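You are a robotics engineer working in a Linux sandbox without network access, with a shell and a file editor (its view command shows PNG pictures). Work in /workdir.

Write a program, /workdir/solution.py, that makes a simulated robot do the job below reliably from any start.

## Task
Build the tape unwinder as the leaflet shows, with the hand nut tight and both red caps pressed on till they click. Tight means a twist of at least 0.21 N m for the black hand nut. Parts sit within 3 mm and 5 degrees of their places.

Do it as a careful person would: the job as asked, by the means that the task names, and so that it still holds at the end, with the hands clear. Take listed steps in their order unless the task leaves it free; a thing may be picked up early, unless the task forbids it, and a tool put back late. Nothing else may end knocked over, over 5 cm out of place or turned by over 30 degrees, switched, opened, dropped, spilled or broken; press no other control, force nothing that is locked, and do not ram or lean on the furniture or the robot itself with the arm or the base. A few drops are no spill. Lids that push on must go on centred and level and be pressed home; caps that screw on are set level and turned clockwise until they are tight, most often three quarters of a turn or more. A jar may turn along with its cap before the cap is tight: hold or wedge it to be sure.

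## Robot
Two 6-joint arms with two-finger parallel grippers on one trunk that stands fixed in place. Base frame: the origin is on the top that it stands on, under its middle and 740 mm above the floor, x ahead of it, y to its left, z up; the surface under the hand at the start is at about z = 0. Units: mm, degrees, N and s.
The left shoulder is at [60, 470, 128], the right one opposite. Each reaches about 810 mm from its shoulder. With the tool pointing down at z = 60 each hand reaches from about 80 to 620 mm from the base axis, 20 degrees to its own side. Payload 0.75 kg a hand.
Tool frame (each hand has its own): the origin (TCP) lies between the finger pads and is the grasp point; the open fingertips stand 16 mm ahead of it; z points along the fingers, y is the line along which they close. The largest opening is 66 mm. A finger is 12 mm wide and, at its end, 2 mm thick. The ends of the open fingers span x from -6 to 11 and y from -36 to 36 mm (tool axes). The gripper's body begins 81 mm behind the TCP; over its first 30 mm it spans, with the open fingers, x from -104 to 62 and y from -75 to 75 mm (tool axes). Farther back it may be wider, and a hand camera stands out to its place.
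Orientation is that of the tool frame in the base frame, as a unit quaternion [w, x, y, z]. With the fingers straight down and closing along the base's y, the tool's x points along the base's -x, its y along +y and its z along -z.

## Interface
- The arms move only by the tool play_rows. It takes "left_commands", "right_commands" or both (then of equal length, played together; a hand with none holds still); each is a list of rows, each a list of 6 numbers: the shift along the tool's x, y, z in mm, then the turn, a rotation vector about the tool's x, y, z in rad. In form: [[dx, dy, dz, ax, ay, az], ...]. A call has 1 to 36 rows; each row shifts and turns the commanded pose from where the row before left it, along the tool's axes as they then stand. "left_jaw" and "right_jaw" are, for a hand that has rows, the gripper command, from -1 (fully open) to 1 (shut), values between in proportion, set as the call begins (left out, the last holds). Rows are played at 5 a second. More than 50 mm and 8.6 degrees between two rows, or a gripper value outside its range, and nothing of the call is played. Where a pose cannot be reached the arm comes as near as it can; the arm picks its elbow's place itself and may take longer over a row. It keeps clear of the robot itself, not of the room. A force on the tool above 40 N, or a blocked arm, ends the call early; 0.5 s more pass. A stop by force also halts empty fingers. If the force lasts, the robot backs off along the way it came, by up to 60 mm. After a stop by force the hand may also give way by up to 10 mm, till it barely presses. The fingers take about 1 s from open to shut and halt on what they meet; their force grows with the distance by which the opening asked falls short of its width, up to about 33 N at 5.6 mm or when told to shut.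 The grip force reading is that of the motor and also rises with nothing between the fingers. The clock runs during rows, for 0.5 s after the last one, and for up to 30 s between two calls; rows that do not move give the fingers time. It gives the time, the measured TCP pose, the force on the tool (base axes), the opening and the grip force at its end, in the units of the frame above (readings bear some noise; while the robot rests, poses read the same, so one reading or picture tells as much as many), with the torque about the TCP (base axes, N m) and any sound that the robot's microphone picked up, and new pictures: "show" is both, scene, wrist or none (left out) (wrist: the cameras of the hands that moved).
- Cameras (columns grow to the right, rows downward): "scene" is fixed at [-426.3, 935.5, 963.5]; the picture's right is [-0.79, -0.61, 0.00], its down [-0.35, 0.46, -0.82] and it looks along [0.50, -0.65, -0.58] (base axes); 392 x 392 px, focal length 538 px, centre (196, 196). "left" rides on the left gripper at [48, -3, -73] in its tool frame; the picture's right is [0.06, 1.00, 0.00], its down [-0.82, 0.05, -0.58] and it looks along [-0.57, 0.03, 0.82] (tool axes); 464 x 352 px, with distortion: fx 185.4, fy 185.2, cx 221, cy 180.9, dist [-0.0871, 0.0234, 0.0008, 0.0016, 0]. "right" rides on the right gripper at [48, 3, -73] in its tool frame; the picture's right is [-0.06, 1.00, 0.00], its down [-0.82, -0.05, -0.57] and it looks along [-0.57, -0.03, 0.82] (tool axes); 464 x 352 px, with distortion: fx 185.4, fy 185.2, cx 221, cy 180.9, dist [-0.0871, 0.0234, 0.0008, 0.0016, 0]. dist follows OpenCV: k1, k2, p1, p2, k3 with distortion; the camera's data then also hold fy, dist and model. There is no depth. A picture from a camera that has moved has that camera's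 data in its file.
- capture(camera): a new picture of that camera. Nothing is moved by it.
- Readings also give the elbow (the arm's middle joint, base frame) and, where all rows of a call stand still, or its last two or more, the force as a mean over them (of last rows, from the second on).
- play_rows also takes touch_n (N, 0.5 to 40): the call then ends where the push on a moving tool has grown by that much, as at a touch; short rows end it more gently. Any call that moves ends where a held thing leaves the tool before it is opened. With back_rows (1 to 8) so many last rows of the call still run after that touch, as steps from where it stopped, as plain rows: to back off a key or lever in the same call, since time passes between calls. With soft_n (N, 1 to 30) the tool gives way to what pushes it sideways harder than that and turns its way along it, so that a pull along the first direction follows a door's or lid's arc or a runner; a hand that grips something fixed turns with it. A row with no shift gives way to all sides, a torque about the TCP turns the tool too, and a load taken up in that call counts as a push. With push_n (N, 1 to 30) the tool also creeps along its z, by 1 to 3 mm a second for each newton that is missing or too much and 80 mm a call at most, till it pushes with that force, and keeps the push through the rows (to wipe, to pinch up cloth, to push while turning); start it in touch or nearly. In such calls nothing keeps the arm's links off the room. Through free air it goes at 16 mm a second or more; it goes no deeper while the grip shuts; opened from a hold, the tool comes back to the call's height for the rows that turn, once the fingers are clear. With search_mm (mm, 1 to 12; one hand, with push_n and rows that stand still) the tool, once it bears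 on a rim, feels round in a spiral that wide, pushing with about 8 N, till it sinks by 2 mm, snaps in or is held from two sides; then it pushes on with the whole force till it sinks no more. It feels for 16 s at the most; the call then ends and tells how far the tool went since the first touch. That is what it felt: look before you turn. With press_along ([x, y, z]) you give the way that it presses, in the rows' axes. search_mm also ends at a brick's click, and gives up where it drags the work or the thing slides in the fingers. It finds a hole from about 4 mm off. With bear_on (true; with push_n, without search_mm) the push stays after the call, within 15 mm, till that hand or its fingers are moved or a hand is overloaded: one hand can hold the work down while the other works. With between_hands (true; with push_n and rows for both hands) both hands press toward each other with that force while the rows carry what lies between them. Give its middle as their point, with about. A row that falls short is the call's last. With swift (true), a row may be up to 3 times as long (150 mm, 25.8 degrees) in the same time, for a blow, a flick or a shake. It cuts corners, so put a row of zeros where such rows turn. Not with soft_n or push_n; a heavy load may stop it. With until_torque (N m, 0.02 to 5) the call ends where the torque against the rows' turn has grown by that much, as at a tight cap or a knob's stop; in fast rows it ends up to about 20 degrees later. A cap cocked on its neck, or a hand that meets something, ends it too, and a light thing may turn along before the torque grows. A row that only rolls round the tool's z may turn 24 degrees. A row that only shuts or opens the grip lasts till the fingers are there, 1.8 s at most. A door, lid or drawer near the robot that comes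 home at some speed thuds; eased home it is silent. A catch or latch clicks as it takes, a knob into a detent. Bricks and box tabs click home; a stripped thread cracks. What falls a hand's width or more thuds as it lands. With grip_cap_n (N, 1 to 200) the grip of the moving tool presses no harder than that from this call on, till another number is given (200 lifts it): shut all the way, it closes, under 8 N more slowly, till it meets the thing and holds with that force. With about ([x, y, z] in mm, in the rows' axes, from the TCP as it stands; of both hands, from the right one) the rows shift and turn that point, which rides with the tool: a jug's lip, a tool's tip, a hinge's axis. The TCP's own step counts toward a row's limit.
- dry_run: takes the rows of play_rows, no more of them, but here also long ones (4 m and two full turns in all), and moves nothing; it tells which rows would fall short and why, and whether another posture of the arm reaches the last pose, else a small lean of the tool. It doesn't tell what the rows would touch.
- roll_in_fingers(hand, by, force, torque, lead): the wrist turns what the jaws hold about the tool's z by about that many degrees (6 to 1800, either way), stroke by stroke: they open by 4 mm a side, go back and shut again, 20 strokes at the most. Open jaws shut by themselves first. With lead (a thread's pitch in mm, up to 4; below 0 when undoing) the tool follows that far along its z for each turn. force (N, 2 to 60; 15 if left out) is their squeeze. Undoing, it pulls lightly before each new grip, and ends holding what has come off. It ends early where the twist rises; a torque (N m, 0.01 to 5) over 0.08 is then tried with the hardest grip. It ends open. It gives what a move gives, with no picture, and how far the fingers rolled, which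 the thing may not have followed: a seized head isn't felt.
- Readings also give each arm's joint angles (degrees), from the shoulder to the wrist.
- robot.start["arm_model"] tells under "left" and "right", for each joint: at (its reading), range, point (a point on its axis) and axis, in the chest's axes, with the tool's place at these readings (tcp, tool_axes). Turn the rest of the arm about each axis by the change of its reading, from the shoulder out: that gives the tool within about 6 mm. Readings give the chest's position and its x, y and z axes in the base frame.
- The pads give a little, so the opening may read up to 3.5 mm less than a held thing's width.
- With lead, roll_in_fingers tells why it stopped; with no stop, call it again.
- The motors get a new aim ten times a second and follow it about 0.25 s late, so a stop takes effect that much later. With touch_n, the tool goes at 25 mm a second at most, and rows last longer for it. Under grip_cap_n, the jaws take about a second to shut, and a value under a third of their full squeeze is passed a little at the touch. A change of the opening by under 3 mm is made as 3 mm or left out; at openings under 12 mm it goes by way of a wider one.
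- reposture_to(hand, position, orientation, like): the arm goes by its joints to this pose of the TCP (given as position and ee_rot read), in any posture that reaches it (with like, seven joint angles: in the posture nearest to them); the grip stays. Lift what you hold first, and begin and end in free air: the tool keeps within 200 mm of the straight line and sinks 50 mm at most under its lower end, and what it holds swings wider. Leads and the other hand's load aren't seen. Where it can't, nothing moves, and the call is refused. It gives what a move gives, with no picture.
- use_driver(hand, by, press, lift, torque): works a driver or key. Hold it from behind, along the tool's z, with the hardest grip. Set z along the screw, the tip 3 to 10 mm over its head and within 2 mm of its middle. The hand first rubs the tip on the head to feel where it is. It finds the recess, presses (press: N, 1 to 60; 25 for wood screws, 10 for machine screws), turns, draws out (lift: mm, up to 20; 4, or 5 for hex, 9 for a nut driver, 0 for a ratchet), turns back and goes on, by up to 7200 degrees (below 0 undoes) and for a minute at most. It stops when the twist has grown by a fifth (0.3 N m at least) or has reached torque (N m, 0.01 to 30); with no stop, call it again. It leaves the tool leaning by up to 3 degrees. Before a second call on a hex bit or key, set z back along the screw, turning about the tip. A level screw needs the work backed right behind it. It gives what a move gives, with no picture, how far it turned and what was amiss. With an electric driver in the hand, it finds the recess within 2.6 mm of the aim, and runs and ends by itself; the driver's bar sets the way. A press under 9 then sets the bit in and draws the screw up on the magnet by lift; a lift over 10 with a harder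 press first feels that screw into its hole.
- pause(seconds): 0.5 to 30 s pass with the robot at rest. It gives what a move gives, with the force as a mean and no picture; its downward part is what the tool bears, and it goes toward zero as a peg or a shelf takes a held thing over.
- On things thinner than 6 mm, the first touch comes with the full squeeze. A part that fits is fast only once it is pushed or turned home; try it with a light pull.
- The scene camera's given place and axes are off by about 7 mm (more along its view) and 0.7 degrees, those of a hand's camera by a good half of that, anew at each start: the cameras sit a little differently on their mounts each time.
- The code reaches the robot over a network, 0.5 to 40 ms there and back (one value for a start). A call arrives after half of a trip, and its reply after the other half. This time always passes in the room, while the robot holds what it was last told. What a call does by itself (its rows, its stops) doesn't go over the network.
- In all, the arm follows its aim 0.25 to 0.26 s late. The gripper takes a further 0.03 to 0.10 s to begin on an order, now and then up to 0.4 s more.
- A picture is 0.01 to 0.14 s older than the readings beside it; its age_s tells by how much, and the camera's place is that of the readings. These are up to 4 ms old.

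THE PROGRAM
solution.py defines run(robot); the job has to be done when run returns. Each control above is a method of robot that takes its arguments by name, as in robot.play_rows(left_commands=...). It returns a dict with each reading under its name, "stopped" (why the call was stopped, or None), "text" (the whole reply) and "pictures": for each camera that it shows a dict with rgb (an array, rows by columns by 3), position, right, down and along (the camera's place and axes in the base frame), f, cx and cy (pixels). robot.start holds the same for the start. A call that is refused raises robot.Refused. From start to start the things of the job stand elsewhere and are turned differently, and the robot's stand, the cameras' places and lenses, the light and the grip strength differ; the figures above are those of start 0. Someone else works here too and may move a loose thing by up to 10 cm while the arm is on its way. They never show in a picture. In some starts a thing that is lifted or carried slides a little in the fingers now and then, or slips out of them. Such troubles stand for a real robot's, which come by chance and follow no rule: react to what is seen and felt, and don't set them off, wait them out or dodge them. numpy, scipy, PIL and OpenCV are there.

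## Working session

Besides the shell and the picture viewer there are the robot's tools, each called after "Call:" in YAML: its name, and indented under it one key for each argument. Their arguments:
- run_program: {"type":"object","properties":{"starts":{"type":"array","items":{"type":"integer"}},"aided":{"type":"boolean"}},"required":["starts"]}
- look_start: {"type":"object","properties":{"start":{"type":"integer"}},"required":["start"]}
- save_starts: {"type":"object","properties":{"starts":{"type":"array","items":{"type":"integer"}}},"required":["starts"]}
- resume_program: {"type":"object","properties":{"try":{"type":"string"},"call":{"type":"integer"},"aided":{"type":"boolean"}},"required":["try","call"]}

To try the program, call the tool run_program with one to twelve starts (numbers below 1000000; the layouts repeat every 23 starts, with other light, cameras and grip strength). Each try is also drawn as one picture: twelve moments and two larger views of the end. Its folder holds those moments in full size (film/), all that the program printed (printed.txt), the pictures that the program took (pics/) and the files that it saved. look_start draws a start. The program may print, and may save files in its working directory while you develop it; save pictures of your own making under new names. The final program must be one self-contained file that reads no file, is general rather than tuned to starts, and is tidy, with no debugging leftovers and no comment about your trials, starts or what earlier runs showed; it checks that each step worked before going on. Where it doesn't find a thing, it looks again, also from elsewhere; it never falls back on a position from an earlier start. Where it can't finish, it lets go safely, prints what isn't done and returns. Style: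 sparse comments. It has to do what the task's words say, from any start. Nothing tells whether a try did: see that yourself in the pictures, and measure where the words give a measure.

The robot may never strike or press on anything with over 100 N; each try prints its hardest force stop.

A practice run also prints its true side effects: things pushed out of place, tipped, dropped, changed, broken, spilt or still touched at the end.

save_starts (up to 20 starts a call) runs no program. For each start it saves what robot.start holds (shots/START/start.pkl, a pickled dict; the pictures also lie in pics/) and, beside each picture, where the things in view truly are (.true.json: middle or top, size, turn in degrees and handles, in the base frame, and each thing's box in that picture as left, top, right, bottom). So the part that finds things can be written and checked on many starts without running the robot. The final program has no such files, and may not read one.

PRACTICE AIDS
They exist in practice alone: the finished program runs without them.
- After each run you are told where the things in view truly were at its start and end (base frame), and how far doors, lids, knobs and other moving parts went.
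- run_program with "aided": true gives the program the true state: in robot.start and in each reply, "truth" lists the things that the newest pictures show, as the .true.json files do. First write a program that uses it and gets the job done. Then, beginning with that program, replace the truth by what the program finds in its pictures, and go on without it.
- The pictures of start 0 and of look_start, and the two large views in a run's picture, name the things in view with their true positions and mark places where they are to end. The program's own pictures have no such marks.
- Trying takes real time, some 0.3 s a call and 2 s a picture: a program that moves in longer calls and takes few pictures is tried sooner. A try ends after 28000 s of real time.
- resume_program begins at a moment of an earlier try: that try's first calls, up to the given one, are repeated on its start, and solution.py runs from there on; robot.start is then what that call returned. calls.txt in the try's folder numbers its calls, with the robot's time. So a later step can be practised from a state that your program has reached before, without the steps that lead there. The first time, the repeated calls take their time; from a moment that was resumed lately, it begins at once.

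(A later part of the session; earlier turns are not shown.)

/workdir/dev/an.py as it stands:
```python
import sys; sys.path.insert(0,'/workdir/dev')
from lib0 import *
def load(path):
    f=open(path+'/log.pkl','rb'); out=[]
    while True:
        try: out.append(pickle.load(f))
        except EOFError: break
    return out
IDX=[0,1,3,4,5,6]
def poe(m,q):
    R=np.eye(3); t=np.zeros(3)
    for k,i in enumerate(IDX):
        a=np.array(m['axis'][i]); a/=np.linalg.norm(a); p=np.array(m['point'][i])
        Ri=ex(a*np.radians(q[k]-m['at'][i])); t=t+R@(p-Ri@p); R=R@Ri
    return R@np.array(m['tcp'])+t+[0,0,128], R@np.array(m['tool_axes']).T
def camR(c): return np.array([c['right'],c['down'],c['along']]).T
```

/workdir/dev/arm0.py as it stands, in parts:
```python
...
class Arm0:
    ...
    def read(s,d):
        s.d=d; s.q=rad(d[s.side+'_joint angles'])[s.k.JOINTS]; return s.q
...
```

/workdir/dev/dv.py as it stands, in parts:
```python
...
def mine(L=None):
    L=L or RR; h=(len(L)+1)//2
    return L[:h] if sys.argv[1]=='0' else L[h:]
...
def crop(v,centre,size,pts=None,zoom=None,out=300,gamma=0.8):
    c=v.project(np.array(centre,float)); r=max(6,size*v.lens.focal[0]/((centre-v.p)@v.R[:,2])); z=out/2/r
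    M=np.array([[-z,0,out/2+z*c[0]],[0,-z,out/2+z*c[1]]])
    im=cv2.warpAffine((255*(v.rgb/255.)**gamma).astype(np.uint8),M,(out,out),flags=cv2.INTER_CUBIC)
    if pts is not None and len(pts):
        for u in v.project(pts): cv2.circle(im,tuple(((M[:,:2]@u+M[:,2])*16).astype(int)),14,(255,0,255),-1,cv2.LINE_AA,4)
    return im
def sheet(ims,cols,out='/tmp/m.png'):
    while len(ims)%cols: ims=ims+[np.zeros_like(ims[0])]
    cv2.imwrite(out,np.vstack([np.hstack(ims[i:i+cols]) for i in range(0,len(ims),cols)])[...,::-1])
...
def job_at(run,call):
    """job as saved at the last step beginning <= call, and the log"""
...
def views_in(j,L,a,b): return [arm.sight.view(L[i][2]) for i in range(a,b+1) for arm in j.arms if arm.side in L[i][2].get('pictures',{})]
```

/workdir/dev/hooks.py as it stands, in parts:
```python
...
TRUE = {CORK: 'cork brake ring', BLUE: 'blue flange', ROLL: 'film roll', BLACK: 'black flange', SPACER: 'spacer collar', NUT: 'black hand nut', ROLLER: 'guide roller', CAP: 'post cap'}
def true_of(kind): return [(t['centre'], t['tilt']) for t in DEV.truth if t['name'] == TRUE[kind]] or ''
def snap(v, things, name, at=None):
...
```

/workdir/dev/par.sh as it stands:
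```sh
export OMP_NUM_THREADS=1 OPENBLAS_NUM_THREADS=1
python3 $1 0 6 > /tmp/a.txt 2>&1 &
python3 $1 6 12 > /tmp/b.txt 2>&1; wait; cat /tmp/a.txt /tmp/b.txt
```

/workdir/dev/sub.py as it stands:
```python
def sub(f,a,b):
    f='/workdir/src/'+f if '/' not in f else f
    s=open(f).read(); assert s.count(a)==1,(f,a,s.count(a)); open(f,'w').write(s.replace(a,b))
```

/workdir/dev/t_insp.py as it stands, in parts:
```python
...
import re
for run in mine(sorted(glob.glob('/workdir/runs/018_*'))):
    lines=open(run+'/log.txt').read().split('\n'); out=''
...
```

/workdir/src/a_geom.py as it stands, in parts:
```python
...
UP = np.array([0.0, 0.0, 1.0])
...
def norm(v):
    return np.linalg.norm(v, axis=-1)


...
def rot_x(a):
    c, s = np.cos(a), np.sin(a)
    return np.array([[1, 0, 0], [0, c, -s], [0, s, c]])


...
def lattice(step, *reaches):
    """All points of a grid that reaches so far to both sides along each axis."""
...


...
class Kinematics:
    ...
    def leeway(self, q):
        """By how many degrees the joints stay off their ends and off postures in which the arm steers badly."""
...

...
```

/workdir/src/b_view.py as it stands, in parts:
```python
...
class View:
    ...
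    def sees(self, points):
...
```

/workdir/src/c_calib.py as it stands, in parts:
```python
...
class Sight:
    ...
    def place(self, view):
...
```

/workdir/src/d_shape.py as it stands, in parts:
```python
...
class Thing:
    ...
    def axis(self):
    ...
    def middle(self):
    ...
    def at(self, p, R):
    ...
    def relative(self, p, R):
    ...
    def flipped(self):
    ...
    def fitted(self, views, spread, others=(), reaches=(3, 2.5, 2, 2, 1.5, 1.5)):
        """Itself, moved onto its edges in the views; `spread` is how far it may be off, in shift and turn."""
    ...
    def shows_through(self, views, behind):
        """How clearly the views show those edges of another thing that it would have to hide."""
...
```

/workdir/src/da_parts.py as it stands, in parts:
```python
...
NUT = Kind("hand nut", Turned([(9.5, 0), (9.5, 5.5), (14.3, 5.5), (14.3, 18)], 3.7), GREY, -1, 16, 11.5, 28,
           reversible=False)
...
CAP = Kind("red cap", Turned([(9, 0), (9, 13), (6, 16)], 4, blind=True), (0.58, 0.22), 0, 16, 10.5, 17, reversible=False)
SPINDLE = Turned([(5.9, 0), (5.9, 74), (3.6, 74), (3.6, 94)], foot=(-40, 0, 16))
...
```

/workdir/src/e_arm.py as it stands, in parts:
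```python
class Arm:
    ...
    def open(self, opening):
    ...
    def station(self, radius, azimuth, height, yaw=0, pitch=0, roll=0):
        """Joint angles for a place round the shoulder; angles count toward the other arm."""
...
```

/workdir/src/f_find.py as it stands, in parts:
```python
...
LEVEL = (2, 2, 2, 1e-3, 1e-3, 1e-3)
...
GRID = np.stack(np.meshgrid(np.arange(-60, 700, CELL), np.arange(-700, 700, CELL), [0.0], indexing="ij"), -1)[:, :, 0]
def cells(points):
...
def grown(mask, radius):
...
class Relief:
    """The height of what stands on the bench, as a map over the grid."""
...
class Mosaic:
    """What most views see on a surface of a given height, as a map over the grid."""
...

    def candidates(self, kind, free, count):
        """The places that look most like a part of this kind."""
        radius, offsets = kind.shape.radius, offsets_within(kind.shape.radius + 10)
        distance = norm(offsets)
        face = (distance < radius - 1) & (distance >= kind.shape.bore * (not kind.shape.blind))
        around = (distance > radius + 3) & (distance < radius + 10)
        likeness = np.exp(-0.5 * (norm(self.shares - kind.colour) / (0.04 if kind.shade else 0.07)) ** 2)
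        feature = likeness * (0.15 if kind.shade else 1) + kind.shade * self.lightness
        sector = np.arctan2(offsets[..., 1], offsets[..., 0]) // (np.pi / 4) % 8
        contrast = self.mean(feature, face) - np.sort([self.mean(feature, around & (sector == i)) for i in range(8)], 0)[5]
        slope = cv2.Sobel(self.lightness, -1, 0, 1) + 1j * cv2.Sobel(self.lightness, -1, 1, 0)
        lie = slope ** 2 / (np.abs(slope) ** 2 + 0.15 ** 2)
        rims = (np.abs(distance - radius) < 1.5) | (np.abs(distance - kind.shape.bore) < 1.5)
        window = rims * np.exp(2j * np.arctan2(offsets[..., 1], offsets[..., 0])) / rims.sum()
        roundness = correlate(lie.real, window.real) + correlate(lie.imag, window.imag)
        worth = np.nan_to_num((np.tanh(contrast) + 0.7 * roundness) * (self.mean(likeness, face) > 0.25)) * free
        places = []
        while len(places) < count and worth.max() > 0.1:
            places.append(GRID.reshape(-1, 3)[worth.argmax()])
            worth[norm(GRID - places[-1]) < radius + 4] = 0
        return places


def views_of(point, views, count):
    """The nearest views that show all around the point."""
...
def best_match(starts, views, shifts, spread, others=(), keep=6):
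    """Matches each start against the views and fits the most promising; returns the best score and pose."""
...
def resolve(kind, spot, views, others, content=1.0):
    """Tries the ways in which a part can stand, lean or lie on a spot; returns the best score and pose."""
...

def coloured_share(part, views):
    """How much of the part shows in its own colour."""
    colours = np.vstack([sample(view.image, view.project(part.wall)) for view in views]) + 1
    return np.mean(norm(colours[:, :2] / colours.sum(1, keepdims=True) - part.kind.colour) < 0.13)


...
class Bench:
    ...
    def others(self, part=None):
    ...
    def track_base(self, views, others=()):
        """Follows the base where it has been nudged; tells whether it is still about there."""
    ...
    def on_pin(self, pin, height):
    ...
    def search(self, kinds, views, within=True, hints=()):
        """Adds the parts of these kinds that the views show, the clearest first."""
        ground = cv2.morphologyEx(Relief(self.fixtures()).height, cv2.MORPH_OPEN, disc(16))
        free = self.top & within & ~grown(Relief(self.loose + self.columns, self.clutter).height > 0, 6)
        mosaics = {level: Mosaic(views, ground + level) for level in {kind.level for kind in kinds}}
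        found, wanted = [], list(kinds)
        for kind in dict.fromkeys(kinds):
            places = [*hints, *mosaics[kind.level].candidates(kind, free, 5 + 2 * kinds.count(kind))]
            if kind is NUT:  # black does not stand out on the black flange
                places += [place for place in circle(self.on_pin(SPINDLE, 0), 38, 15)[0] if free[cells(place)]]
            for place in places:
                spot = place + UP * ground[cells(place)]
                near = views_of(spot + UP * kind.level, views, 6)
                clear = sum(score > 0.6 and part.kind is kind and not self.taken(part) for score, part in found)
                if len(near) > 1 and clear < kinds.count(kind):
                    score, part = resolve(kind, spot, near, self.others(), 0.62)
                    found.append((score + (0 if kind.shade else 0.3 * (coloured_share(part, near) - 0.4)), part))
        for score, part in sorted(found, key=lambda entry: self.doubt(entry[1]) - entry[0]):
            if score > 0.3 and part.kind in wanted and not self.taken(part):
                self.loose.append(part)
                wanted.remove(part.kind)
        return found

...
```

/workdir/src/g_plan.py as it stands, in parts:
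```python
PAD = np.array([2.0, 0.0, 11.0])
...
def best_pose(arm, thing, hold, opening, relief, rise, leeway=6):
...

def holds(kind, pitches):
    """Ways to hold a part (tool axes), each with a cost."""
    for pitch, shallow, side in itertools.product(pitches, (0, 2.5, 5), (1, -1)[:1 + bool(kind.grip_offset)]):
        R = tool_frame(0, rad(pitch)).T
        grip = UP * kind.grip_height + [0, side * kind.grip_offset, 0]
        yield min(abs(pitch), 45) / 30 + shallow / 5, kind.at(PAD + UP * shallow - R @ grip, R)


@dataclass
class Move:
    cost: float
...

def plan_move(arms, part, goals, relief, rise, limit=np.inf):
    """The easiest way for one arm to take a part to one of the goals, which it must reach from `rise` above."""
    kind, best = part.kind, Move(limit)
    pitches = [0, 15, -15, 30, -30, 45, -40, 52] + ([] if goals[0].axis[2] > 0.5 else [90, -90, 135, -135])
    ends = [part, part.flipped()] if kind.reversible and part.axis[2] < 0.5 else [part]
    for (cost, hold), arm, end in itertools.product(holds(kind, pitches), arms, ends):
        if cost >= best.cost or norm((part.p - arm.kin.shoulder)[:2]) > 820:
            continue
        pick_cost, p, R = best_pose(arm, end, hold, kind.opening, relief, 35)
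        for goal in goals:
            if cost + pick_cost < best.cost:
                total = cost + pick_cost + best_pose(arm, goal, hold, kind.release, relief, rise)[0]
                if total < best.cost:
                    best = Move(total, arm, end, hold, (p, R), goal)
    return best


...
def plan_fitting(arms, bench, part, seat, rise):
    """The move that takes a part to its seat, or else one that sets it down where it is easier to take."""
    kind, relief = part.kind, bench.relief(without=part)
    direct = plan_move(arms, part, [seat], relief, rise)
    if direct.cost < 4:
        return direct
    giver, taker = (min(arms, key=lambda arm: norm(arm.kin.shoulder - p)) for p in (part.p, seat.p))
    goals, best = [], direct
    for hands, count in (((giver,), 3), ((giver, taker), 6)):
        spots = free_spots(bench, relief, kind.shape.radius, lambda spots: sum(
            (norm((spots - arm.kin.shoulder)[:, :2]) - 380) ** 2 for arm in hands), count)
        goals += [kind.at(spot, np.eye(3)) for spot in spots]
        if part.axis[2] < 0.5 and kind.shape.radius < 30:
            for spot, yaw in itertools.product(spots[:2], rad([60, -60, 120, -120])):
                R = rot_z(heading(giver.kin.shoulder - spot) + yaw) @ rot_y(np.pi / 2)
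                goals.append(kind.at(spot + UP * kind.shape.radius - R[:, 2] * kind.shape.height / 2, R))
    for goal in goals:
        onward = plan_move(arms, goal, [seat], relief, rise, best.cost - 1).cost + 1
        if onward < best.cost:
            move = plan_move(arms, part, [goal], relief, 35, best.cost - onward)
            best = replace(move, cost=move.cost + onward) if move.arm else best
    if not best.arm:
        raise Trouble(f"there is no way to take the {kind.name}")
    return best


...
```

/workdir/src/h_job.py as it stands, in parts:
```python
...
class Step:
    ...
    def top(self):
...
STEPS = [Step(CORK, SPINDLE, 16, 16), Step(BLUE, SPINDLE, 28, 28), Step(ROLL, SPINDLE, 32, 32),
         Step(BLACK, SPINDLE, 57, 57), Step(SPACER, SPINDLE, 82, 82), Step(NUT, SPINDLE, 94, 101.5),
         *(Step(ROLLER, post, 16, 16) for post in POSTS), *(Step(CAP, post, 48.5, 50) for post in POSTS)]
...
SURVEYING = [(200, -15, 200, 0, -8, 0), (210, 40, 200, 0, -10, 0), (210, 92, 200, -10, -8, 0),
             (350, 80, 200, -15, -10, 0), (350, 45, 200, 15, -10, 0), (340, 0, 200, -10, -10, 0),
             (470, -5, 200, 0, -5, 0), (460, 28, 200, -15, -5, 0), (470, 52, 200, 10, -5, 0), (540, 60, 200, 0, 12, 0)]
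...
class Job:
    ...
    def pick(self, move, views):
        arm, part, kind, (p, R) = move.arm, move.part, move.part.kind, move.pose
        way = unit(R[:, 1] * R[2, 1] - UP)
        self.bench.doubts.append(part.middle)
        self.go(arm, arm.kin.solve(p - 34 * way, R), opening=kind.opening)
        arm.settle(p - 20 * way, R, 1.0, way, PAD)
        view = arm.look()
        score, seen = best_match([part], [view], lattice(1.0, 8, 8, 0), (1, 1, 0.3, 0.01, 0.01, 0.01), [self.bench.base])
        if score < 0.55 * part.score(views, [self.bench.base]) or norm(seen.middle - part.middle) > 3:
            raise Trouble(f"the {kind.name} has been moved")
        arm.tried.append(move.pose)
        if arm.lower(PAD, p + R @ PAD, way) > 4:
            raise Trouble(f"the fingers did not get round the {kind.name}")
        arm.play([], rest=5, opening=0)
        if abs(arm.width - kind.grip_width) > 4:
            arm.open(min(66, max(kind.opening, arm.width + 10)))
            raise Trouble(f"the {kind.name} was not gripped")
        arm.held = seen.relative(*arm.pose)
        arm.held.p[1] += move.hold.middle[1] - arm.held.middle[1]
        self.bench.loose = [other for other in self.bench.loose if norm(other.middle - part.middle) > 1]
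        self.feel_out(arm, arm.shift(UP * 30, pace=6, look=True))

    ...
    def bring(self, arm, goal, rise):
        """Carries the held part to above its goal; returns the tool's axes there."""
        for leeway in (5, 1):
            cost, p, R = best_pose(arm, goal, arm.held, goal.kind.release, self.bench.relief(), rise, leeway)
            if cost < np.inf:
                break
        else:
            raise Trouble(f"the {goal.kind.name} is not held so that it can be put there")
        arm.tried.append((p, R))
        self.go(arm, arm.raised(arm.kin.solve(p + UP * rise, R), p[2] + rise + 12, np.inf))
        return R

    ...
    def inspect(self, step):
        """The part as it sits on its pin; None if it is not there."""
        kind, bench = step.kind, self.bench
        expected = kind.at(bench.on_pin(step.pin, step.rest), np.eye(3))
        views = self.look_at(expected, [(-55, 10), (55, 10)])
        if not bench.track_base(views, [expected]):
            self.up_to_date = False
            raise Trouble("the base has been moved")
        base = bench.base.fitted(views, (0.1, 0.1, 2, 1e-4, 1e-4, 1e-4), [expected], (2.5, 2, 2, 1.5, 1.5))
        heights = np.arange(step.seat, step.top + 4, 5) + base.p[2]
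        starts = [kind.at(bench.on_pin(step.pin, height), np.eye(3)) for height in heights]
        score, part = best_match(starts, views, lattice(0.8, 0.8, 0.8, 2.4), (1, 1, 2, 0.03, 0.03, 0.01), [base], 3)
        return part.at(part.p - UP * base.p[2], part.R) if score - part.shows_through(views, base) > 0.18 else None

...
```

View /tmp/m.png

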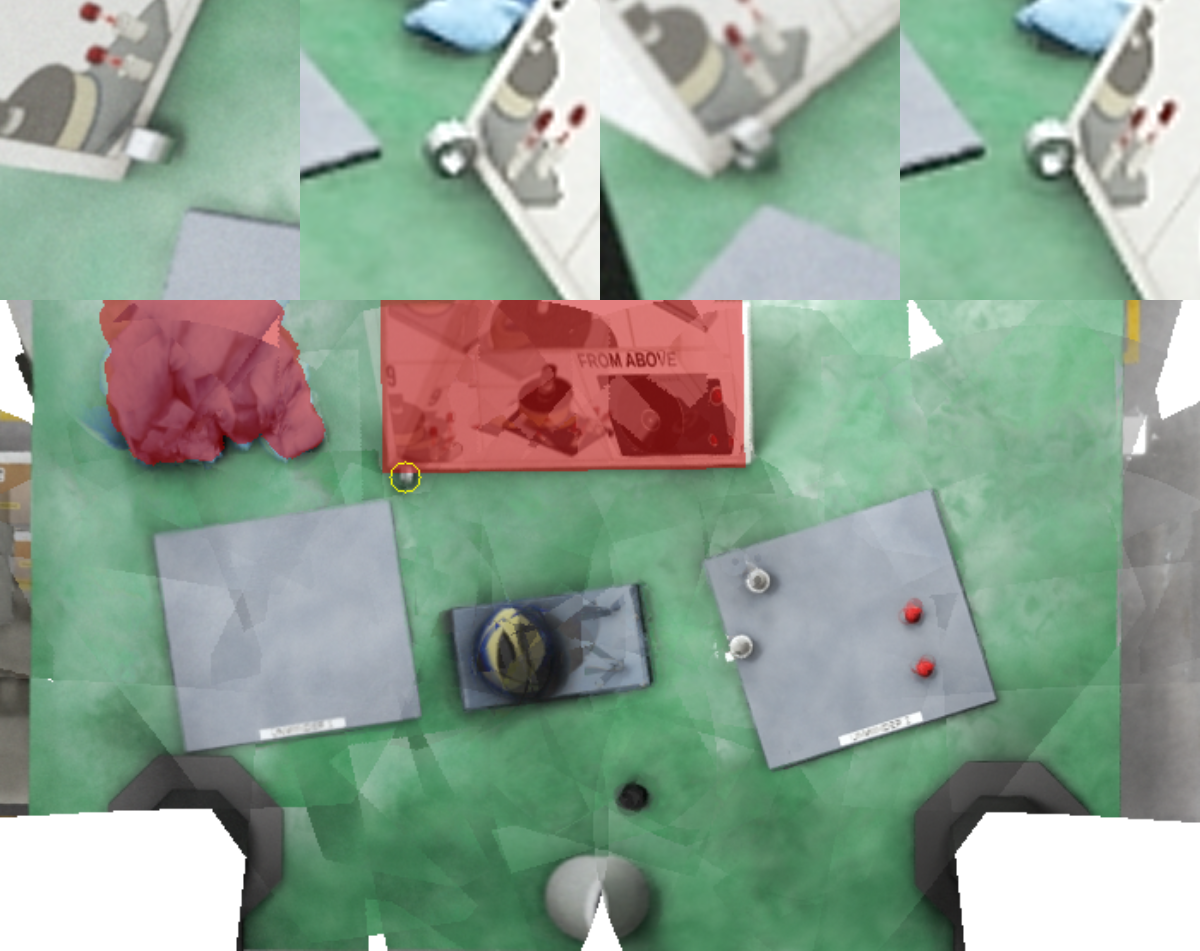

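```bash
cd /workdir; for f in $(grep -l "held thing left" runs/01*/log.txt runs/00*/log.txt 2>/dev/null); do echo $f; grep -B2 -A4 "STOPPED.*held thing left" $f | cut -c1-170; done | head -90; ls runs | wc -l
```

```text
runs/016_start68/log.txt
  49     hold [ 1.41  0.09 25.94] [ 0.01  0.   -1.  ] moved [-0.19 -0.13  5.63] 1.1 score 0.19>0.71 [([314.0, 35.0, 136.0], 2)]
  49     base True [0.17 0.18] -0.20 score 0.72 n 113
  53      STOPPED stopped in row 8 (left hand): the held thing left the tool; the commanded pose is now the measured one
  53      TROUBLE in settle the cork ring slipped out of the fingers
  55    base True [-0.06 -0.13] 0.01 score 0.58 n 480
  55   inspect None [([295.0, 13.0, 22.0], 180)]
  55    TROUBLE in locate the cork ring was not found
runs/018_start73/log.txt
 345    roll 5 q 94 M 0.13 w 24.2 at [-10.18   5.81 117.03] 
 346    roll 5 q 99 M 0.09 w 23.0 at [-10.4    7.11 116.92] 
 347     STOPPED stopped in row 3 (right hand): the held thing left the tool; the commanded pose is now the measured one
 347    roll 5 q 104 M -0.01 w 0.0 at [-17.84  11.49 118.37] stop
 348    roll 5 q 109 M 0.05 w 0.0 at [-18.03  11.28 118.37] 
 349    roll 5 q 114 M 0.03 w 0.0 at [-18.03  11.49 118.17] 
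 350    roll 5 q 119 M 0.03 w 0.0 at [-18.23  11.29 118.18] 
--
 418    roll 5 q -81 M 0.18 w 24.4 at [  8.39  -6.71 115.79] 
 419    roll 5 q -76 M 0.09 w 23.4 at [  8.71  -8.21 115.89] 
 420     STOPPED stopped in row 3 (right hand): the held thing left the tool; the commanded pose is now the measured one
 420    roll 5 q -71 M 0.0 w 0.0 at [ 15.86 -14.1  115.35] stop
 421     STOPPED stopped in row 1 (right hand): the held thing left the tool; the commanded pose is now the measured one
 421    roll 5 q -67 M 0.03 w 0.0 at [ 16.06 -14.2  115.35] stop
 422    roll 5 q -63 M 0.01 w 0.0 at [ 16.17 -14.4  115.65] 
 423    roll 5 q -58 M 0.04 w 0.0 at [ 16.56 -14.59 115.65] 
 424    roll 5 q -53 M 0.05 w 0.0 at [ 16.96 -14.79 115.65] 
--
 521    roll 5 q -87 M 0.13 w 24.8 at [  8.78  -5.64 114.49] 
 522    roll 5 q -81 M 0.06 w 19.4 at [ 12.04  -9.08 113.14] 
 523     STOPPED stopped in row 3 (right hand): the held thing left the tool; the commanded pose is now the measured one
 523    roll 5 q -76 M 0.0 w 0.0 at [ 17.08 -13.62 112.97] stop
 524    roll 5 q -72 M 0.03 w 0.0 at [ 16.98 -14.02 112.97] 
 525    roll 5 q -67 M 0.03 w 0.0 at [ 16.89 -14.53 113.17] 
 526    roll 5 q -62 M 0.06 w 0.0 at [ 17.49 -14.91 113.08] 
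--
 633    roll 5 q -51 M 0.28 w 9.1 at [  8.8  -16.56 110.57] 
 634    roll 5 q -45 M 0.18 w 3.2 at [  8.39 -15.86 111.07] 
 635     STOPPED stopped in row 3 (right hand): the held thing left the tool; the commanded pose is now the measured one
 635    roll 5 q -40 M -0.01 w 0.0 at [  7.93 -13.47 111.51] stop
 636    roll 5 q -36 M 0.01 w 0.0 at [  7.74 -13.77 111.62] 
 637    roll 5 q -31 M 0.04 w 0.0 at [  7.65 -14.18 111.62] 
 638    roll 5 q -26 M 0.13 w 0.0 at [  7.16 -14.59 111.63] 
--
 730    roll 5 q -89 M 0.08 w 24.8 at [  9.21  -4.7  113.02] 
 731    roll 5 q -84 M 0.07 w 0.5 at [ 18.16 -11.48 112.78] 
 732     STOPPED stopped in row 1 (right hand): the held thing left the tool; the commanded pose is now the measured one
 732    roll 5 q -83 M -0.01 w 0.0 at [ 18.45 -11.58 112.76] stop
 733    roll 5 q -79 M 0.0 w 0.0 at [ 18.76 -11.57 112.78] 
 734    roll 5 q -74 M 0.04 w 0.0 at [ 19.15 -11.46 112.77] 
 735    roll 5 q -69 M 0.05 w 0.0 at [ 19.37 -12.16 112.59] 
--
 869    roll 5 q 81 M 0.19 w 17.2 at [-16.81   4.06 111.19] 
 870    roll 5 q 86 M 0.09 w 13.4 at [-18.14   5.84 111.26] 
 871     STOPPED stopped in row 3 (right hand): the held thing left the tool; the commanded pose is now the measured one
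 871    roll 5 q 92 M 0.0 w 0.0 at [-20.67   8.31 112.45] stop
 872    roll 5 q 96 M -0.03 w 0.0 at [-20.76   8.31 112.45] 
 873    roll 5 q 102 M 0.02 w 0.0 at [-21.36   8.8  112.55] 
 874    roll 5 q 107 M 0.02 w 0.0 at [-21.67   9.2  112.55] 
--
 946    roll 5 q -57 M 0.26 w 11.0 at [  9.77 -16.19 112.29] 
 947    roll 5 q -52 M 0.26 w 8.5 at [  8.89 -16.91 112.59] 
 948     STOPPED stopped in row 3 (right hand): the held thing left the tool; the commanded pose is now the measured one
 948    roll 5 q -46 M -0.01 w 0.0 at [  9.86 -15.59 113.28] stop
 949    roll 5 q -42 M 0.07 w 0.0 at [  9.86 -15.49 113.18] 
 950    roll 5 q -36 M 0.04 w 0.0 at [  9.58 -16.09 113.19] 
 951    roll 5 q -32 M 0.09 w 0.0 at [  9.08 -16.5  113.19] 
runs/018_start90/log.txt
 130    settle 2 miss [0.26 0.27 0.29] 0.6
 134    lower gap -1.2: 13(-0.4,0.1)f4 5(-0.3,-0.1)f5 -1(-1.1,0.3)f4
 136     STOPPED stopped in row 7 (left hand): the held thing left the tool; the commanded pose is now the measured one
 136     TROUBLE in shift the film roll slipped out of the fingers
 136    TROUBLE in locate the film roll was not found
 157    search roll*0.75 flange*0.69
 157    search collar*0.72 nut*0.65 roller*0.71 roller*0.40 roller0.25 roller0.39 roller0.33 roller0.26 roller0.25 roller0.35 roller0.28 cap*0.55 cap*0.56
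--
 383    settle 1 miss [-0.96  0.14  1.31] 0.1
 387    lower gap 0.3: 13(-0.6,0.2)f4 4(0.8,0.4)f4 0(0.6,0.5)f4
 389     STOPPED stopped in row 6 (right hand): the held thing left the tool; the commanded pose is now the measured one
 389     TROUBLE in shift the guide roller slipped out of the fingers
 389    TROUBLE in locate the guide roller was not found
 411    search 
 411    search roller0.67 roller*0.42 roller0.26 roller0.30 roller0.29 roller0.26 roller0.31 cap*0.57 cap*0.52 cap0.57
runs/019_start106/log.txt
 139    hold [ 2.83 46.66 31.21] [ 0.   -0.02 -1.  ] moved [0.21 0.05 0.06] 0.7 score 0.43>0.69 [([327.0, 229.0, 46.0], 4)]
 139   width 16.3
 140      STOPPED stopped in row 6 (left hand): the held thing left the tool; the commanded pose is now the measured one
 140      TROUBLE in travel the film roll slipped out of the fingers
 142    base True [-0.16  0.02] 0.03 score 0.49 n 648
 142   inspect None [([290.0, 238.0, 23.0], 0)]
 145    search 0.16 0.20 [([290.0, 238.0, 23.0], 0)]
55
```

```bash
cd /workdir; cat > /tmp/a.py <<'E'
exec(open('dev/dv.py').read())
ims=[]
for r,P in (('019_start105',[179.6,-524,8]),('019_start109',[212.5,-586,8])):
    j,L=job_at(r,100); b=j.bench; P=np.array(P)
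    V=views_in(j,L,1,34)
    near=views_of(P,V,6)
    print(r,len(V),'clutter',b.clutter[cells(P)],'top',b.top[cells(P)],len(near), grown(Relief(b.columns,b.clutter).height>0,6)[cells(P)])
    M=Mosaic(V,16.)
    print([ (p[:2]) for p in M.candidates(CAP,b.top& ~grown(Relief(b.columns,b.clutter).height>0,6),9)])
    ims+=[crop(v,P,60) for v in near[:3]]+[np.zeros((300,300,3),np.uint8)]*(3-len(near[:3]))
    i,k=cells(P); im=M.colour.astype(np.uint8).copy(); im[b.clutter>0]=im[b.clutter>0]//2+np.uint8([100,0,100]); ims.append(cv2.resize(im[i-50:i+50,k-50:k+50][::-1,::-1],(300,300)))
    if len(near)>1:
        s,p=resolve(CAP,P*[1,1,0],near,[b.base],0.62); print(s,p.middle,p.axis,coloured_share(p,near))
sheet(ims,4)
E
python3 /tmp/a.py 0
```

```text
019_start105 32 clutter -0.0 top True 1 False
[array([ 180., -522.]), array([ 254., -440.]), array([ 244., -430.])]
019_start109 32 clutter -0.0 top True 2 False
[array([ 262., -434.]), array([ 214., -586.]), array([ 214., -572.])]
0.45869348492565826 [ 212.56 -585.77    9.08] [-0.  0.  1.] 0.9375
```

View /tmp/m.png

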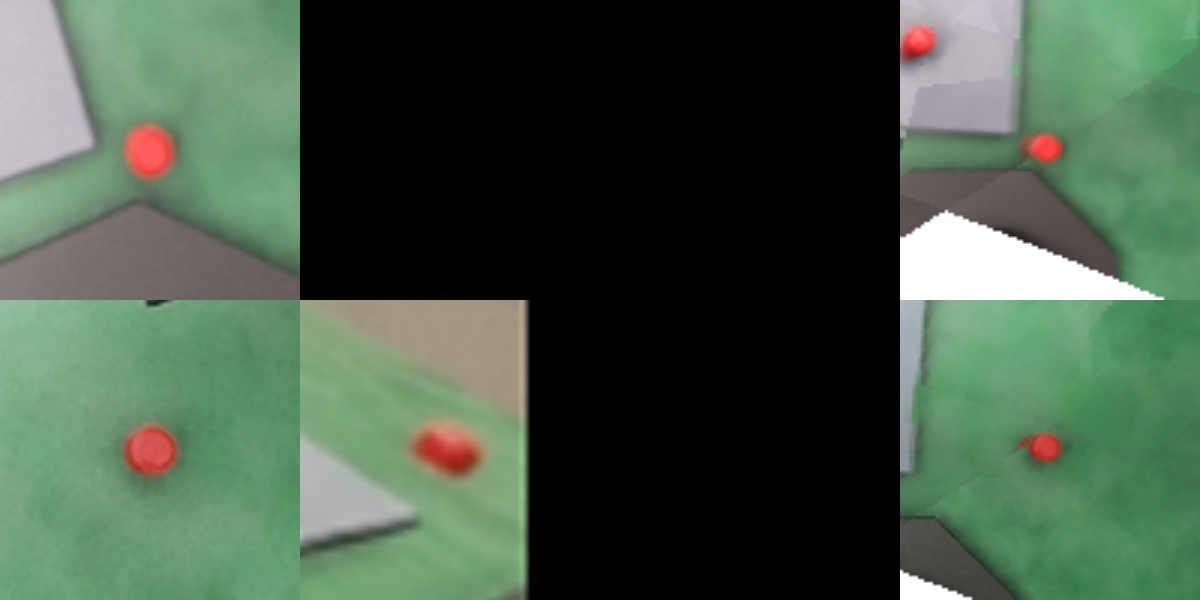

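```bash
cd /workdir; cp -r src /tmp/src_019; cat > /tmp/a.py <<'E'
exec(open('dev/dv.py').read())
import re
runs=[os.path.basename(r) for r in sorted(glob.glob('runs/019_*')+glob.glob('runs/018_*'))]
for r in mine(runs):
    T=open(f'runs/{r}/log.txt').read()
    if '===== hand nut' not in T: continue
    T=T[T.index('===== hand nut'):]; T=T[:T.index('===== guide')] if '===== guide' in T else T
    j=None; k=0
    for m in re.finditer(r'^ *(\d+) +(search [*0-9].*|inspect .*)\[\(\[(.*?)\], (\d+)\)\]',T,re.M):
        n=int(m[1]); P=np.array(eval(m[3])); tilt=int(m[4])
        if j is None: j,L=job_at(r,n)
        k+=1
        if k>8: break
        if m[2].startswith('search'):
            V=views_in(j,L,n-3,n)[-3:]
            if len(views_of(P,V,3))<2: continue
            ground=round((P[2]-9)); spot=np.r_[P[:2],ground]; sh=lattice(1.5,10,10,6)
            a=best_match([NUT.at(spot,np.eye(3))],V,sh,LEVEL,[j.bench.base]); b=best_match([NUT.at(spot,np.eye(3)).flipped()],V,sh,LEVEL,[j.bench.base])
            print(r,n,'see',tilt,f'up {a[0]:.2f} dz {a[1].middle[2]-P[2]:.1f}  down {b[0]:.2f} dz {b[1].middle[2]-P[2]:.1f}',flush=True)
        elif P[2]>90:
            V=views_in(j,L,n-2,n)[-2:]; bench=j.bench; step=STEPS[5]; ex=NUT.at(bench.on_pin(SPINDLE,101.5),np.eye(3)); bench.track_base(V,[ex])
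            base=bench.base.fitted(V,(0.1,0.1,2,1e-4,1e-4,1e-4),[ex],(2.5,2,2,1.5,1.5))
            st=[NUT.at(bench.on_pin(SPINDLE,h),np.eye(3)) for h in np.arange(94,114,5)+base.p[2]]
            f=lambda s: best_match(s,V,lattice(0.8,0.8,0.8,2.4),(1,1,2,0.03,0.03,0.01),[base],3)
            a,b=f(st),f([st[0].flipped()])
            print(r,n,'insp',tilt,P[2],f'up {a[0]:.2f} z {a[1].middle[2]-base.p[2]:.1f} thr {a[1].shows_through(V,base):.2f} down {b[0]:.2f} z {b[1].middle[2]-base.p[2]:.1f} thr {b[1].shows_through(V,base):.2f}',flush=True)
E
bash dev/par.sh /tmp/a.py 2>&1 | sort -k3,4 | cut -c5-
```

```text
start73 265 insp 0 110.0 up 0.60 z 111.4 thr 0.05 down 0.26 z 104.9 thr 0.17
start73 390 insp 0 103.0 up 0.12 z 114.5 thr 0.03 down 0.09 z 106.1 thr 0.04
start73 498 insp 0 103.0 up 0.53 z 103.8 thr 0.05 down 0.18 z 102.0 thr 0.17
start73 603 insp 0 103.0 up 0.12 z 107.2 thr 0.09 down 0.09 z 102.8 thr 0.08
start73 708 insp 0 103.0 up 0.53 z 104.0 thr 0.03 down 0.18 z 102.1 thr 0.13
start73 813 insp 0 103.0 up 0.13 z 111.6 thr 0.10 down 0.09 z 104.0 thr 0.06
start73 917 insp 0 103.0 up 0.50 z 103.8 thr 0.04 down 0.15 z 101.9 thr 0.13
start75 240 insp 0 110.0 up 0.54 z 111.2 thr 0.05 down 0.23 z 105.0 thr 0.17
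start75 296 insp 0 103.0 up 0.36 z 103.6 thr 0.04 down 0.18 z 99.3 thr 0.10
start78 277 insp 0 110.0 up 0.54 z 111.2 thr 0.06 down 0.25 z 104.6 thr 0.14
start78 336 insp 0 103.0 up 0.40 z 103.7 thr 0.05 down 0.19 z 102.4 thr 0.10
start79 282 insp 0 110.0 up 0.49 z 110.9 thr 0.07 down 0.23 z 104.4 thr 0.15
start79 347 insp 0 103.0 up 0.43 z 103.4 thr 0.07 down 0.18 z 102.1 thr 0.11
start81 251 insp 0 110.0 up 0.54 z 111.5 thr 0.09 down 0.21 z 105.3 thr 0.19
start81 309 insp 0 103.0 up 0.46 z 104.4 thr 0.10 down 0.24 z 98.8 thr 0.18
start83 333 insp 0 110.0 up 0.51 z 111.2 thr 0.04 down 0.19 z 105.1 thr 0.15
start84 239 insp 0 110.0 up 0.49 z 111.0 thr 0.05 down 0.21 z 104.2 thr 0.14
start84 296 insp 0 103.0 up 0.42 z 103.6 thr 0.05 down 0.18 z 102.1 thr 0.11
start85 248 insp 0 110.0 up 0.64 z 111.1 thr 0.08 down 0.24 z 104.2 thr 0.16
start85 303 insp 0 103.0 up 0.51 z 103.6 thr 0.06 down 0.22 z 99.5 thr 0.13
start87 244 insp 0 110.0 up 0.53 z 110.9 thr 0.03 down 0.20 z 104.4 thr 0.18
start87 304 insp 0 103.0 up 0.39 z 103.1 thr 0.04 down 0.20 z 105.9 thr 0.11
start89 243 insp 0 110.0 up 0.56 z 111.2 thr 0.06 down 0.24 z 105.4 thr 0.16
start89 298 insp 0 103.0 up 0.45 z 104.1 thr 0.07 down 0.18 z 103.1 thr 0.13
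start90 291 insp 0 110.0 up 0.63 z 111.1 thr 0.04 down 0.26 z 104.4 thr 0.16
start90 346 insp 0 103.0 up 0.49 z 103.3 thr 0.05 down 0.16 z 101.0 thr 0.12
start101 263 insp 0 110.0 up 0.54 z 111.0 thr 0.04 down 0.20 z 104.1 thr 0.17
start101 327 insp 0 103.0 up 0.40 z 103.7 thr 0.06 down 0.18 z 102.2 thr 0.12
start102 232 insp 0 110.0 up 0.55 z 111.1 thr 0.08 down 0.22 z 105.0 thr 0.20
start102 290 insp 0 103.0 up 0.44 z 103.5 thr 0.09 down 0.21 z 99.0 thr 0.17
start103 274 insp 0 110.0 up 0.56 z 111.1 thr 0.08 down 0.23 z 104.2 thr 0.15
start103 328 insp 0 103.0 up 0.44 z 103.7 thr 0.09 down 0.23 z 106.5 thr 0.13
start105 283 insp 0 110.0 up 0.55 z 111.4 thr 0.05 down 0.23 z 104.4 thr 0.12
start105 343 insp 0 103.0 up 0.41 z 104.2 thr 0.05 down 0.11 z 101.4 thr 0.09
start106 415 insp 0 110.0 up 0.57 z 111.2 thr 0.06 down 0.24 z 104.6 thr 0.13
start106 494 insp 0 103.0 up 0.43 z 103.8 thr 0.05 down 0.14 z 99.7 thr 0.10
start107 232 insp 0 110.0 up 0.55 z 111.2 thr 0.05 down 0.24 z 104.5 thr 0.18
start107 289 insp 0 103.0 up 0.39 z 103.6 thr 0.05 down 0.12 z 100.9 thr 0.11
start108 268 insp 0 110.0 up 0.59 z 111.4 thr 0.10 down 0.25 z 104.4 thr 0.18
start108 323 insp 0 103.0 up 0.47 z 103.7 thr 0.07 down 0.24 z 99.6 thr 0.14
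start109 266 insp 0 110.0 up 0.63 z 111.3 thr 0.08 down 0.25 z 105.2 thr 0.21
start109 319 insp 0 103.0 up 0.57 z 103.8 thr 0.07 down 0.19 z 101.8 thr 0.17
start110 239 insp 0 110.0 up 0.56 z 111.0 thr 0.02 down 0.22 z 104.6 thr 0.14
start110 292 insp 0 103.0 up 0.40 z 103.6 thr 0.04 down 0.20 z 106.0 thr 0.10
start100 315 insp 180 103.0 up 0.26 z 100.9 thr 0.11 down 0.41 z 103.2 thr 0.11
start100 333 insp 180 103.0 up 0.37 z 99.5 thr 0.08 down 0.41 z 104.2 thr 0.12
start100 350 insp 180 103.0 up 0.35 z 99.6 thr 0.08 down 0.40 z 104.1 thr 0.11
start100 366 insp 180 103.0 up 0.36 z 99.6 thr 0.10 down 0.40 z 104.2 thr 0.14
start104 256 insp 180 103.0 up 0.23 z 102.7 thr 0.09 down 0.36 z 102.5 thr 0.09
start104 280 insp 180 103.0 up 0.31 z 99.1 thr 0.08 down 0.36 z 103.3 thr 0.09
start104 297 insp 180 103.0 up 0.29 z 100.4 thr 0.09 down 0.36 z 103.0 thr 0.10
start104 379 insp 180 103.0 up 0.23 z 102.8 thr 0.08 down 0.36 z 103.1 thr 0.09
start49 246 see 0 up 0.68 dz 2.0  down 0.39 dz 7.3
start73 239 see 0 up 0.72 dz 1.6  down 0.41 dz 7.0
start75 208 see 0 up 0.71 dz 1.6  down 0.41 dz 7.0
start78 244 see 0 up 0.70 dz 0.9  down 0.40 dz 6.3
start79 224 see 0 up 0.68 dz 0.9  down 0.40 dz 6.4
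start79 235 see 0 up 0.56 dz 1.7  down 0.21 dz -6.9
start79 239 see 0 up 0.70 dz 0.9  down 0.40 dz 6.3
start81 218 see 0 up 0.66 dz 0.9  down 0.39 dz 6.2
start83 224 see 0 up 0.72 dz 2.4  down 0.43 dz 7.7
start83 249 see 0 up 0.70 dz 2.6  down 0.41 dz 8.0
start83 272 see 0 up 0.65 dz 2.5  down 0.37 dz 8.0
start83 300 see 0 up 0.67 dz 2.1  down 0.45 dz 7.1
start84 214 see 0 up 0.69 dz 0.6  down 0.41 dz 6.1
start85 224 see 0 up 0.70 dz 0.1  down 0.41 dz 5.7
start87 214 see 0 up 0.63 dz 1.6  down 0.36 dz 6.8
start89 217 see 0 up 0.73 dz 0.4  down 0.42 dz 5.9
start90 268 see 0 up 0.68 dz -0.2  down 0.38 dz 5.5
start100 276 see 0 up 0.73 dz 0.2  down 0.41 dz 5.8
start101 240 see 0 up 0.70 dz 0.6  down 0.38 dz 6.1
start102 202 see 0 up 0.70 dz 0.7  down 0.40 dz 6.2
start103 251 see 0 up 0.66 dz 1.8  down 0.39 dz 7.1
start104 207 see 0 up 0.66 dz 1.3  down 0.39 dz 6.7
start105 268 see 0 up 0.68 dz 0.4  down 0.39 dz 6.2
start106 284 see 0 up 0.71 dz 1.1  down 0.41 dz 6.6
start107 206 see 0 up 0.75 dz 0.6  down 0.44 dz 6.0
start108 244 see 0 up 0.62 dz -0.0  down 0.38 dz 5.5
start109 243 see 0 up 0.73 dz 1.7  down 0.43 dz 6.9
start110 207 see 0 up 0.69 dz 1.7  down 0.41 dz 7.0
start100 290 see 180 up 0.48 dz -6.1  down 0.46 dz -0.6
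start100 293 see 180 up 0.59 dz -5.7  down 0.61 dz -0.1
start104 225 see 180 up 0.59 dz -5.9  down 0.64 dz 0.8
start104 228 see 180 up 0.54 dz -5.5  down 0.55 dz -0.0
start106 360 see 90 up 0.29 dz -2.5  down 0.22 dz 3.9
start106 385 see 90 up 0.29 dz -4.5  down 0.28 dz 0.8
```

```bash
cd /workdir; cat > /tmp/e.py <<'E'
exec(open('dev/sub.py').read())
sub('f_find.py','''def coloured_share(part, views):''','''def or_inverted(score, nut, ground, views, others):
    """A nut that stands on its head looks much like an upright one that is sunk into the ground."""
    start = NUT.at(np.r_[nut.p[:2], ground], np.eye(3)).flipped()
    inverted = best_match([start], views, lattice(0.8, 1.6, 1.6, 2.4), LEVEL, others)
    sunk = nut.axis[2] > 0.9 and nut.p[2] < ground - 2.5
    return inverted if inverted[0] + 0.1 * sunk > score else (score, nut)


def coloured_share(part, views):''')
sub('f_find.py','''                if len(near) > 1 and clear < kinds.count(kind):
                    score, part = resolve(kind, spot, near, self.others(), 0.62)
''','''                if near and clear < kinds.count(kind):
                    score, part = resolve(kind, spot, near, self.others(), 0.62)
                    if kind is NUT:
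                        score, part = or_inverted(score, part, spot[2], near, self.others())
                    score -= 0.15 * (len(near) == 1)
''')
sub('h_job.py','''        return part.at(part.p - UP * base.p[2], part.R) if''','''        if kind is NUT:
            score, part = or_inverted(score, part, heights[0], views, [base])
        return part.at(part.p - UP * base.p[2], part.R) if''')
sub('g_plan.py','''def holds(kind, pitches):
    """Ways to hold a part (tool axes), each with a cost."""
''','''def holds(kind, lying):
    """Ways to hold a part (tool axes), each with a cost; there are more if it is to be laid on its side."""
    pitches = [0, 15, -15, 30, -30, 45, -40, 52] + [90, -90, 135, -135] * lying
''')
sub('g_plan.py','''kind.at(PAD + UP * shallow - R @ grip, R)
''','''kind.at(PAD + UP * shallow - R @ grip, R)
    by_its_ends = replace(kind, grip_width=kind.shape.height)
    for R in [rot_x(np.pi / 2), rot_x(-np.pi / 2)] * lying:
        yield 1.5, by_its_ends.at(PAD - R[:, 2] * kind.shape.height / 2, R)
''')
sub('g_plan.py','''    pitches = [0, 15, -15, 30, -30, 45, -40, 52] + ([] if goals[0].axis[2] > 0.5 else [90, -90, 135, -135])
''','')
sub('g_plan.py','''def plan_move(arms, part, goals, relief, rise, limit=np.inf):
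    """The easiest way for one arm to take a part to one of the goals, which it must reach from `rise` above."""''','''def plan_move(arms, part, goal, relief, rise, limit=np.inf):
    """The easiest way for one arm to take a part to a goal, which it must reach from `rise` above."""''')
sub('g_plan.py','''itertools.product(holds(kind, pitches), arms, ends)''','''itertools.product(holds(kind, bool(goal.axis[2] < 0.5)), arms, ends)''')
sub('g_plan.py','''        pick_cost, p, R = best_pose(arm, end, hold, kind.opening, relief, 35)
        for goal in goals:
            if cost + pick_cost < best.cost:
                total = cost + pick_cost + best_pose(arm, goal, hold, kind.release, relief, rise)[0]
                if total < best.cost:
                    best = Move(total, arm, end, hold, (p, R), goal)
''','''        pick_cost, p, R = best_pose(arm, end, hold, hold.kind.opening, relief, 35)
        if cost + pick_cost < best.cost:
            total = cost + pick_cost + best_pose(arm, goal, hold, hold.kind.release, relief, rise)[0]
            if total < best.cost:
                best = Move(total, arm, end, hold, (p, R), goal)
''')
sub('g_plan.py','plan_move(arms, part, [seat], relief, rise)','plan_move(arms, part, seat, relief, rise)')
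sub('g_plan.py','plan_move(arms, goal, [seat],','plan_move(arms, goal, seat,')
sub('g_plan.py','plan_move(arms, part, [goal],','plan_move(arms, part, goal,')
sub('h_job.py','arm, part, kind, (p, R) = move.arm, move.part, move.part.kind, move.pose','arm, part, kind, (p, R) = move.arm, move.part, move.hold.kind, move.pose')
sub('h_job.py','''        arm.held = seen.relative(*arm.pose)
''','''        arm.held = kind.at(seen.p, seen.R).relative(*arm.pose)
''')
sub('h_job.py','best_pose(arm, goal, arm.held, goal.kind.release,','best_pose(arm, goal, arm.held, arm.held.kind.release,')
sub('f_find.py','''    def candidates(self, kind, free, count):
        """The places that look most like a part of this kind."""''','''    def candidates(self, kind, free, clutter, count):
        """The free places that look most like a part of this kind."""''')
sub('f_find.py','''        sector = np.arctan2''','''        feature[clutter] = np.median(feature[self.seen])
        sector = np.arctan2''')
sub('f_find.py','''        free = self.top & within & ~grown(Relief(self.loose + self.columns, self.clutter).height > 0, 6)
''','''        clutter = self.clutter > 0
        free = self.top & within & ~clutter & ~grown(Relief(self.loose + self.columns).height > 0, 6)
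''')
sub('f_find.py','candidates(kind, free, 5 + 2','candidates(kind, free, clutter, 5 + 2')
E
python3 /tmp/e.py; sed -i "s/TRUE\[kind\]/TRUE[next(k for k in TRUE if k.name == kind.name)]/" dev/hooks.py; grep -n "plan_move" dev/*.py | head
cat > /tmp/a.py <<'E'
exec(open('dev/dv.py').read())
j,L=job_at('019_start109',100); b=j.bench
V=views_in(j,L,1,34)
def cover(V):
    c=np.zeros(GRID.shape[:2],int)
    for v in V:
        P=GRID[::4,::4]+10*UP; ok=norm(P-v.p)<420
        for d in 15*np.vstack([np.eye(3),-np.eye(3)]): ok&=v.sees(P+d)
        c+=cv2.resize(ok.astype(np.uint8),c.shape[::-1],interpolation=cv2.INTER_NEAREST)
    return c
def fake(stations):
    out=[]
    for a in j.arms:
        v0=next(v for v in V if v.sight is a.sight)
        for s in stations:
            q=a.station(*s); print(s,round(a.kin.leeway(q)),end='; ')
            v=copy.copy(v0); v.q=q-a.sight.offsets; a.sight.place(v); out.append(v)
    print(); return out
def paint(c):
    pal=np.uint8([[255,0,0],[255,140,0],[230,230,0],[0,180,0],[0,120,0]]); im=pal[np.minimum(c,4)]; im[~b.top]//=4; im[Relief(b.columns,b.clutter).height>0]=80
    return im[::-1,::-1]
S2=[(260,-40,200,-10,-8,0)]+SURVEYING
S3=[(215,-45,200,-10,-8,0),(350,-25,200,0,-10,0)]+SURVEYING
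sheet([paint(cover(fake(SURVEYING))),paint(cover(V)),paint(cover(fake(S2))),paint(cover(fake(S3)))],2)
E
python3 /tmp/a.py 0 | cut -c1-400
```

```text
(200, -15, 200, 0, -8, 0) 33; (210, 40, 200, 0, -10, 0) 31; (210, 92, 200, -10, -8, 0) 33; (350, 80, 200, -15, -10, 0) 30; (350, 45, 200, 15, -10, 0) 30; (340, 0, 200, -10, -10, 0) 31; (470, -5, 200, 0, -5, 0) 15; (460, 28, 200, -15, -5, 0) 17; (470, 52, 200, 10, -5, 0) 15; (540, 60, 200, 0, 12, 0) 13; (200, -15, 200, 0, -8, 0) 34; (210, 40, 200, 0, -10, 0) 33; (210, 92, 200, -10, -8, 0) 34; (350,
(260, -40, 200, -10, -8, 0) 34; (200, -15, 200, 0, -8, 0) 33; (210, 40, 200, 0, -10, 0) 31; (210, 92, 200, -10, -8, 0) 33; (350, 80, 200, -15, -10, 0) 30; (350, 45, 200, 15, -10, 0) 30; (340, 0, 200, -10, -10, 0) 31; (470, -5, 200, 0, -5, 0) 15; (460, 28, 200, -15, -5, 0) 17; (470, 52, 200, 10, -5, 0) 15; (540, 60, 200, 0, 12, 0) 13; (260, -40, 200, -10, -8, 0) 35; (200, -15, 200, 0, -8, 0) 34; (2
(215, -45, 200, -10, -8, 0) 33; (350, -25, 200, 0, -10, 0) 30; (200, -15, 200, 0, -8, 0) 33; (210, 40, 200, 0, -10, 0) 31; (210, 92, 200, -10, -8, 0) 33; (350, 80, 200, -15, -10, 0) 30; (350, 45, 200, 15, -10, 0) 30; (340, 0, 200, -10, -10, 0) 31; (470, -5, 200, 0, -5, 0) 15; (460, 28, 200, -15, -5, 0) 17; (470, 52, 200, 10, -5, 0) 15; (540, 60, 200, 0, 12, 0) 13; (215, -45, 200, -10, -8, 0) 34; (
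```

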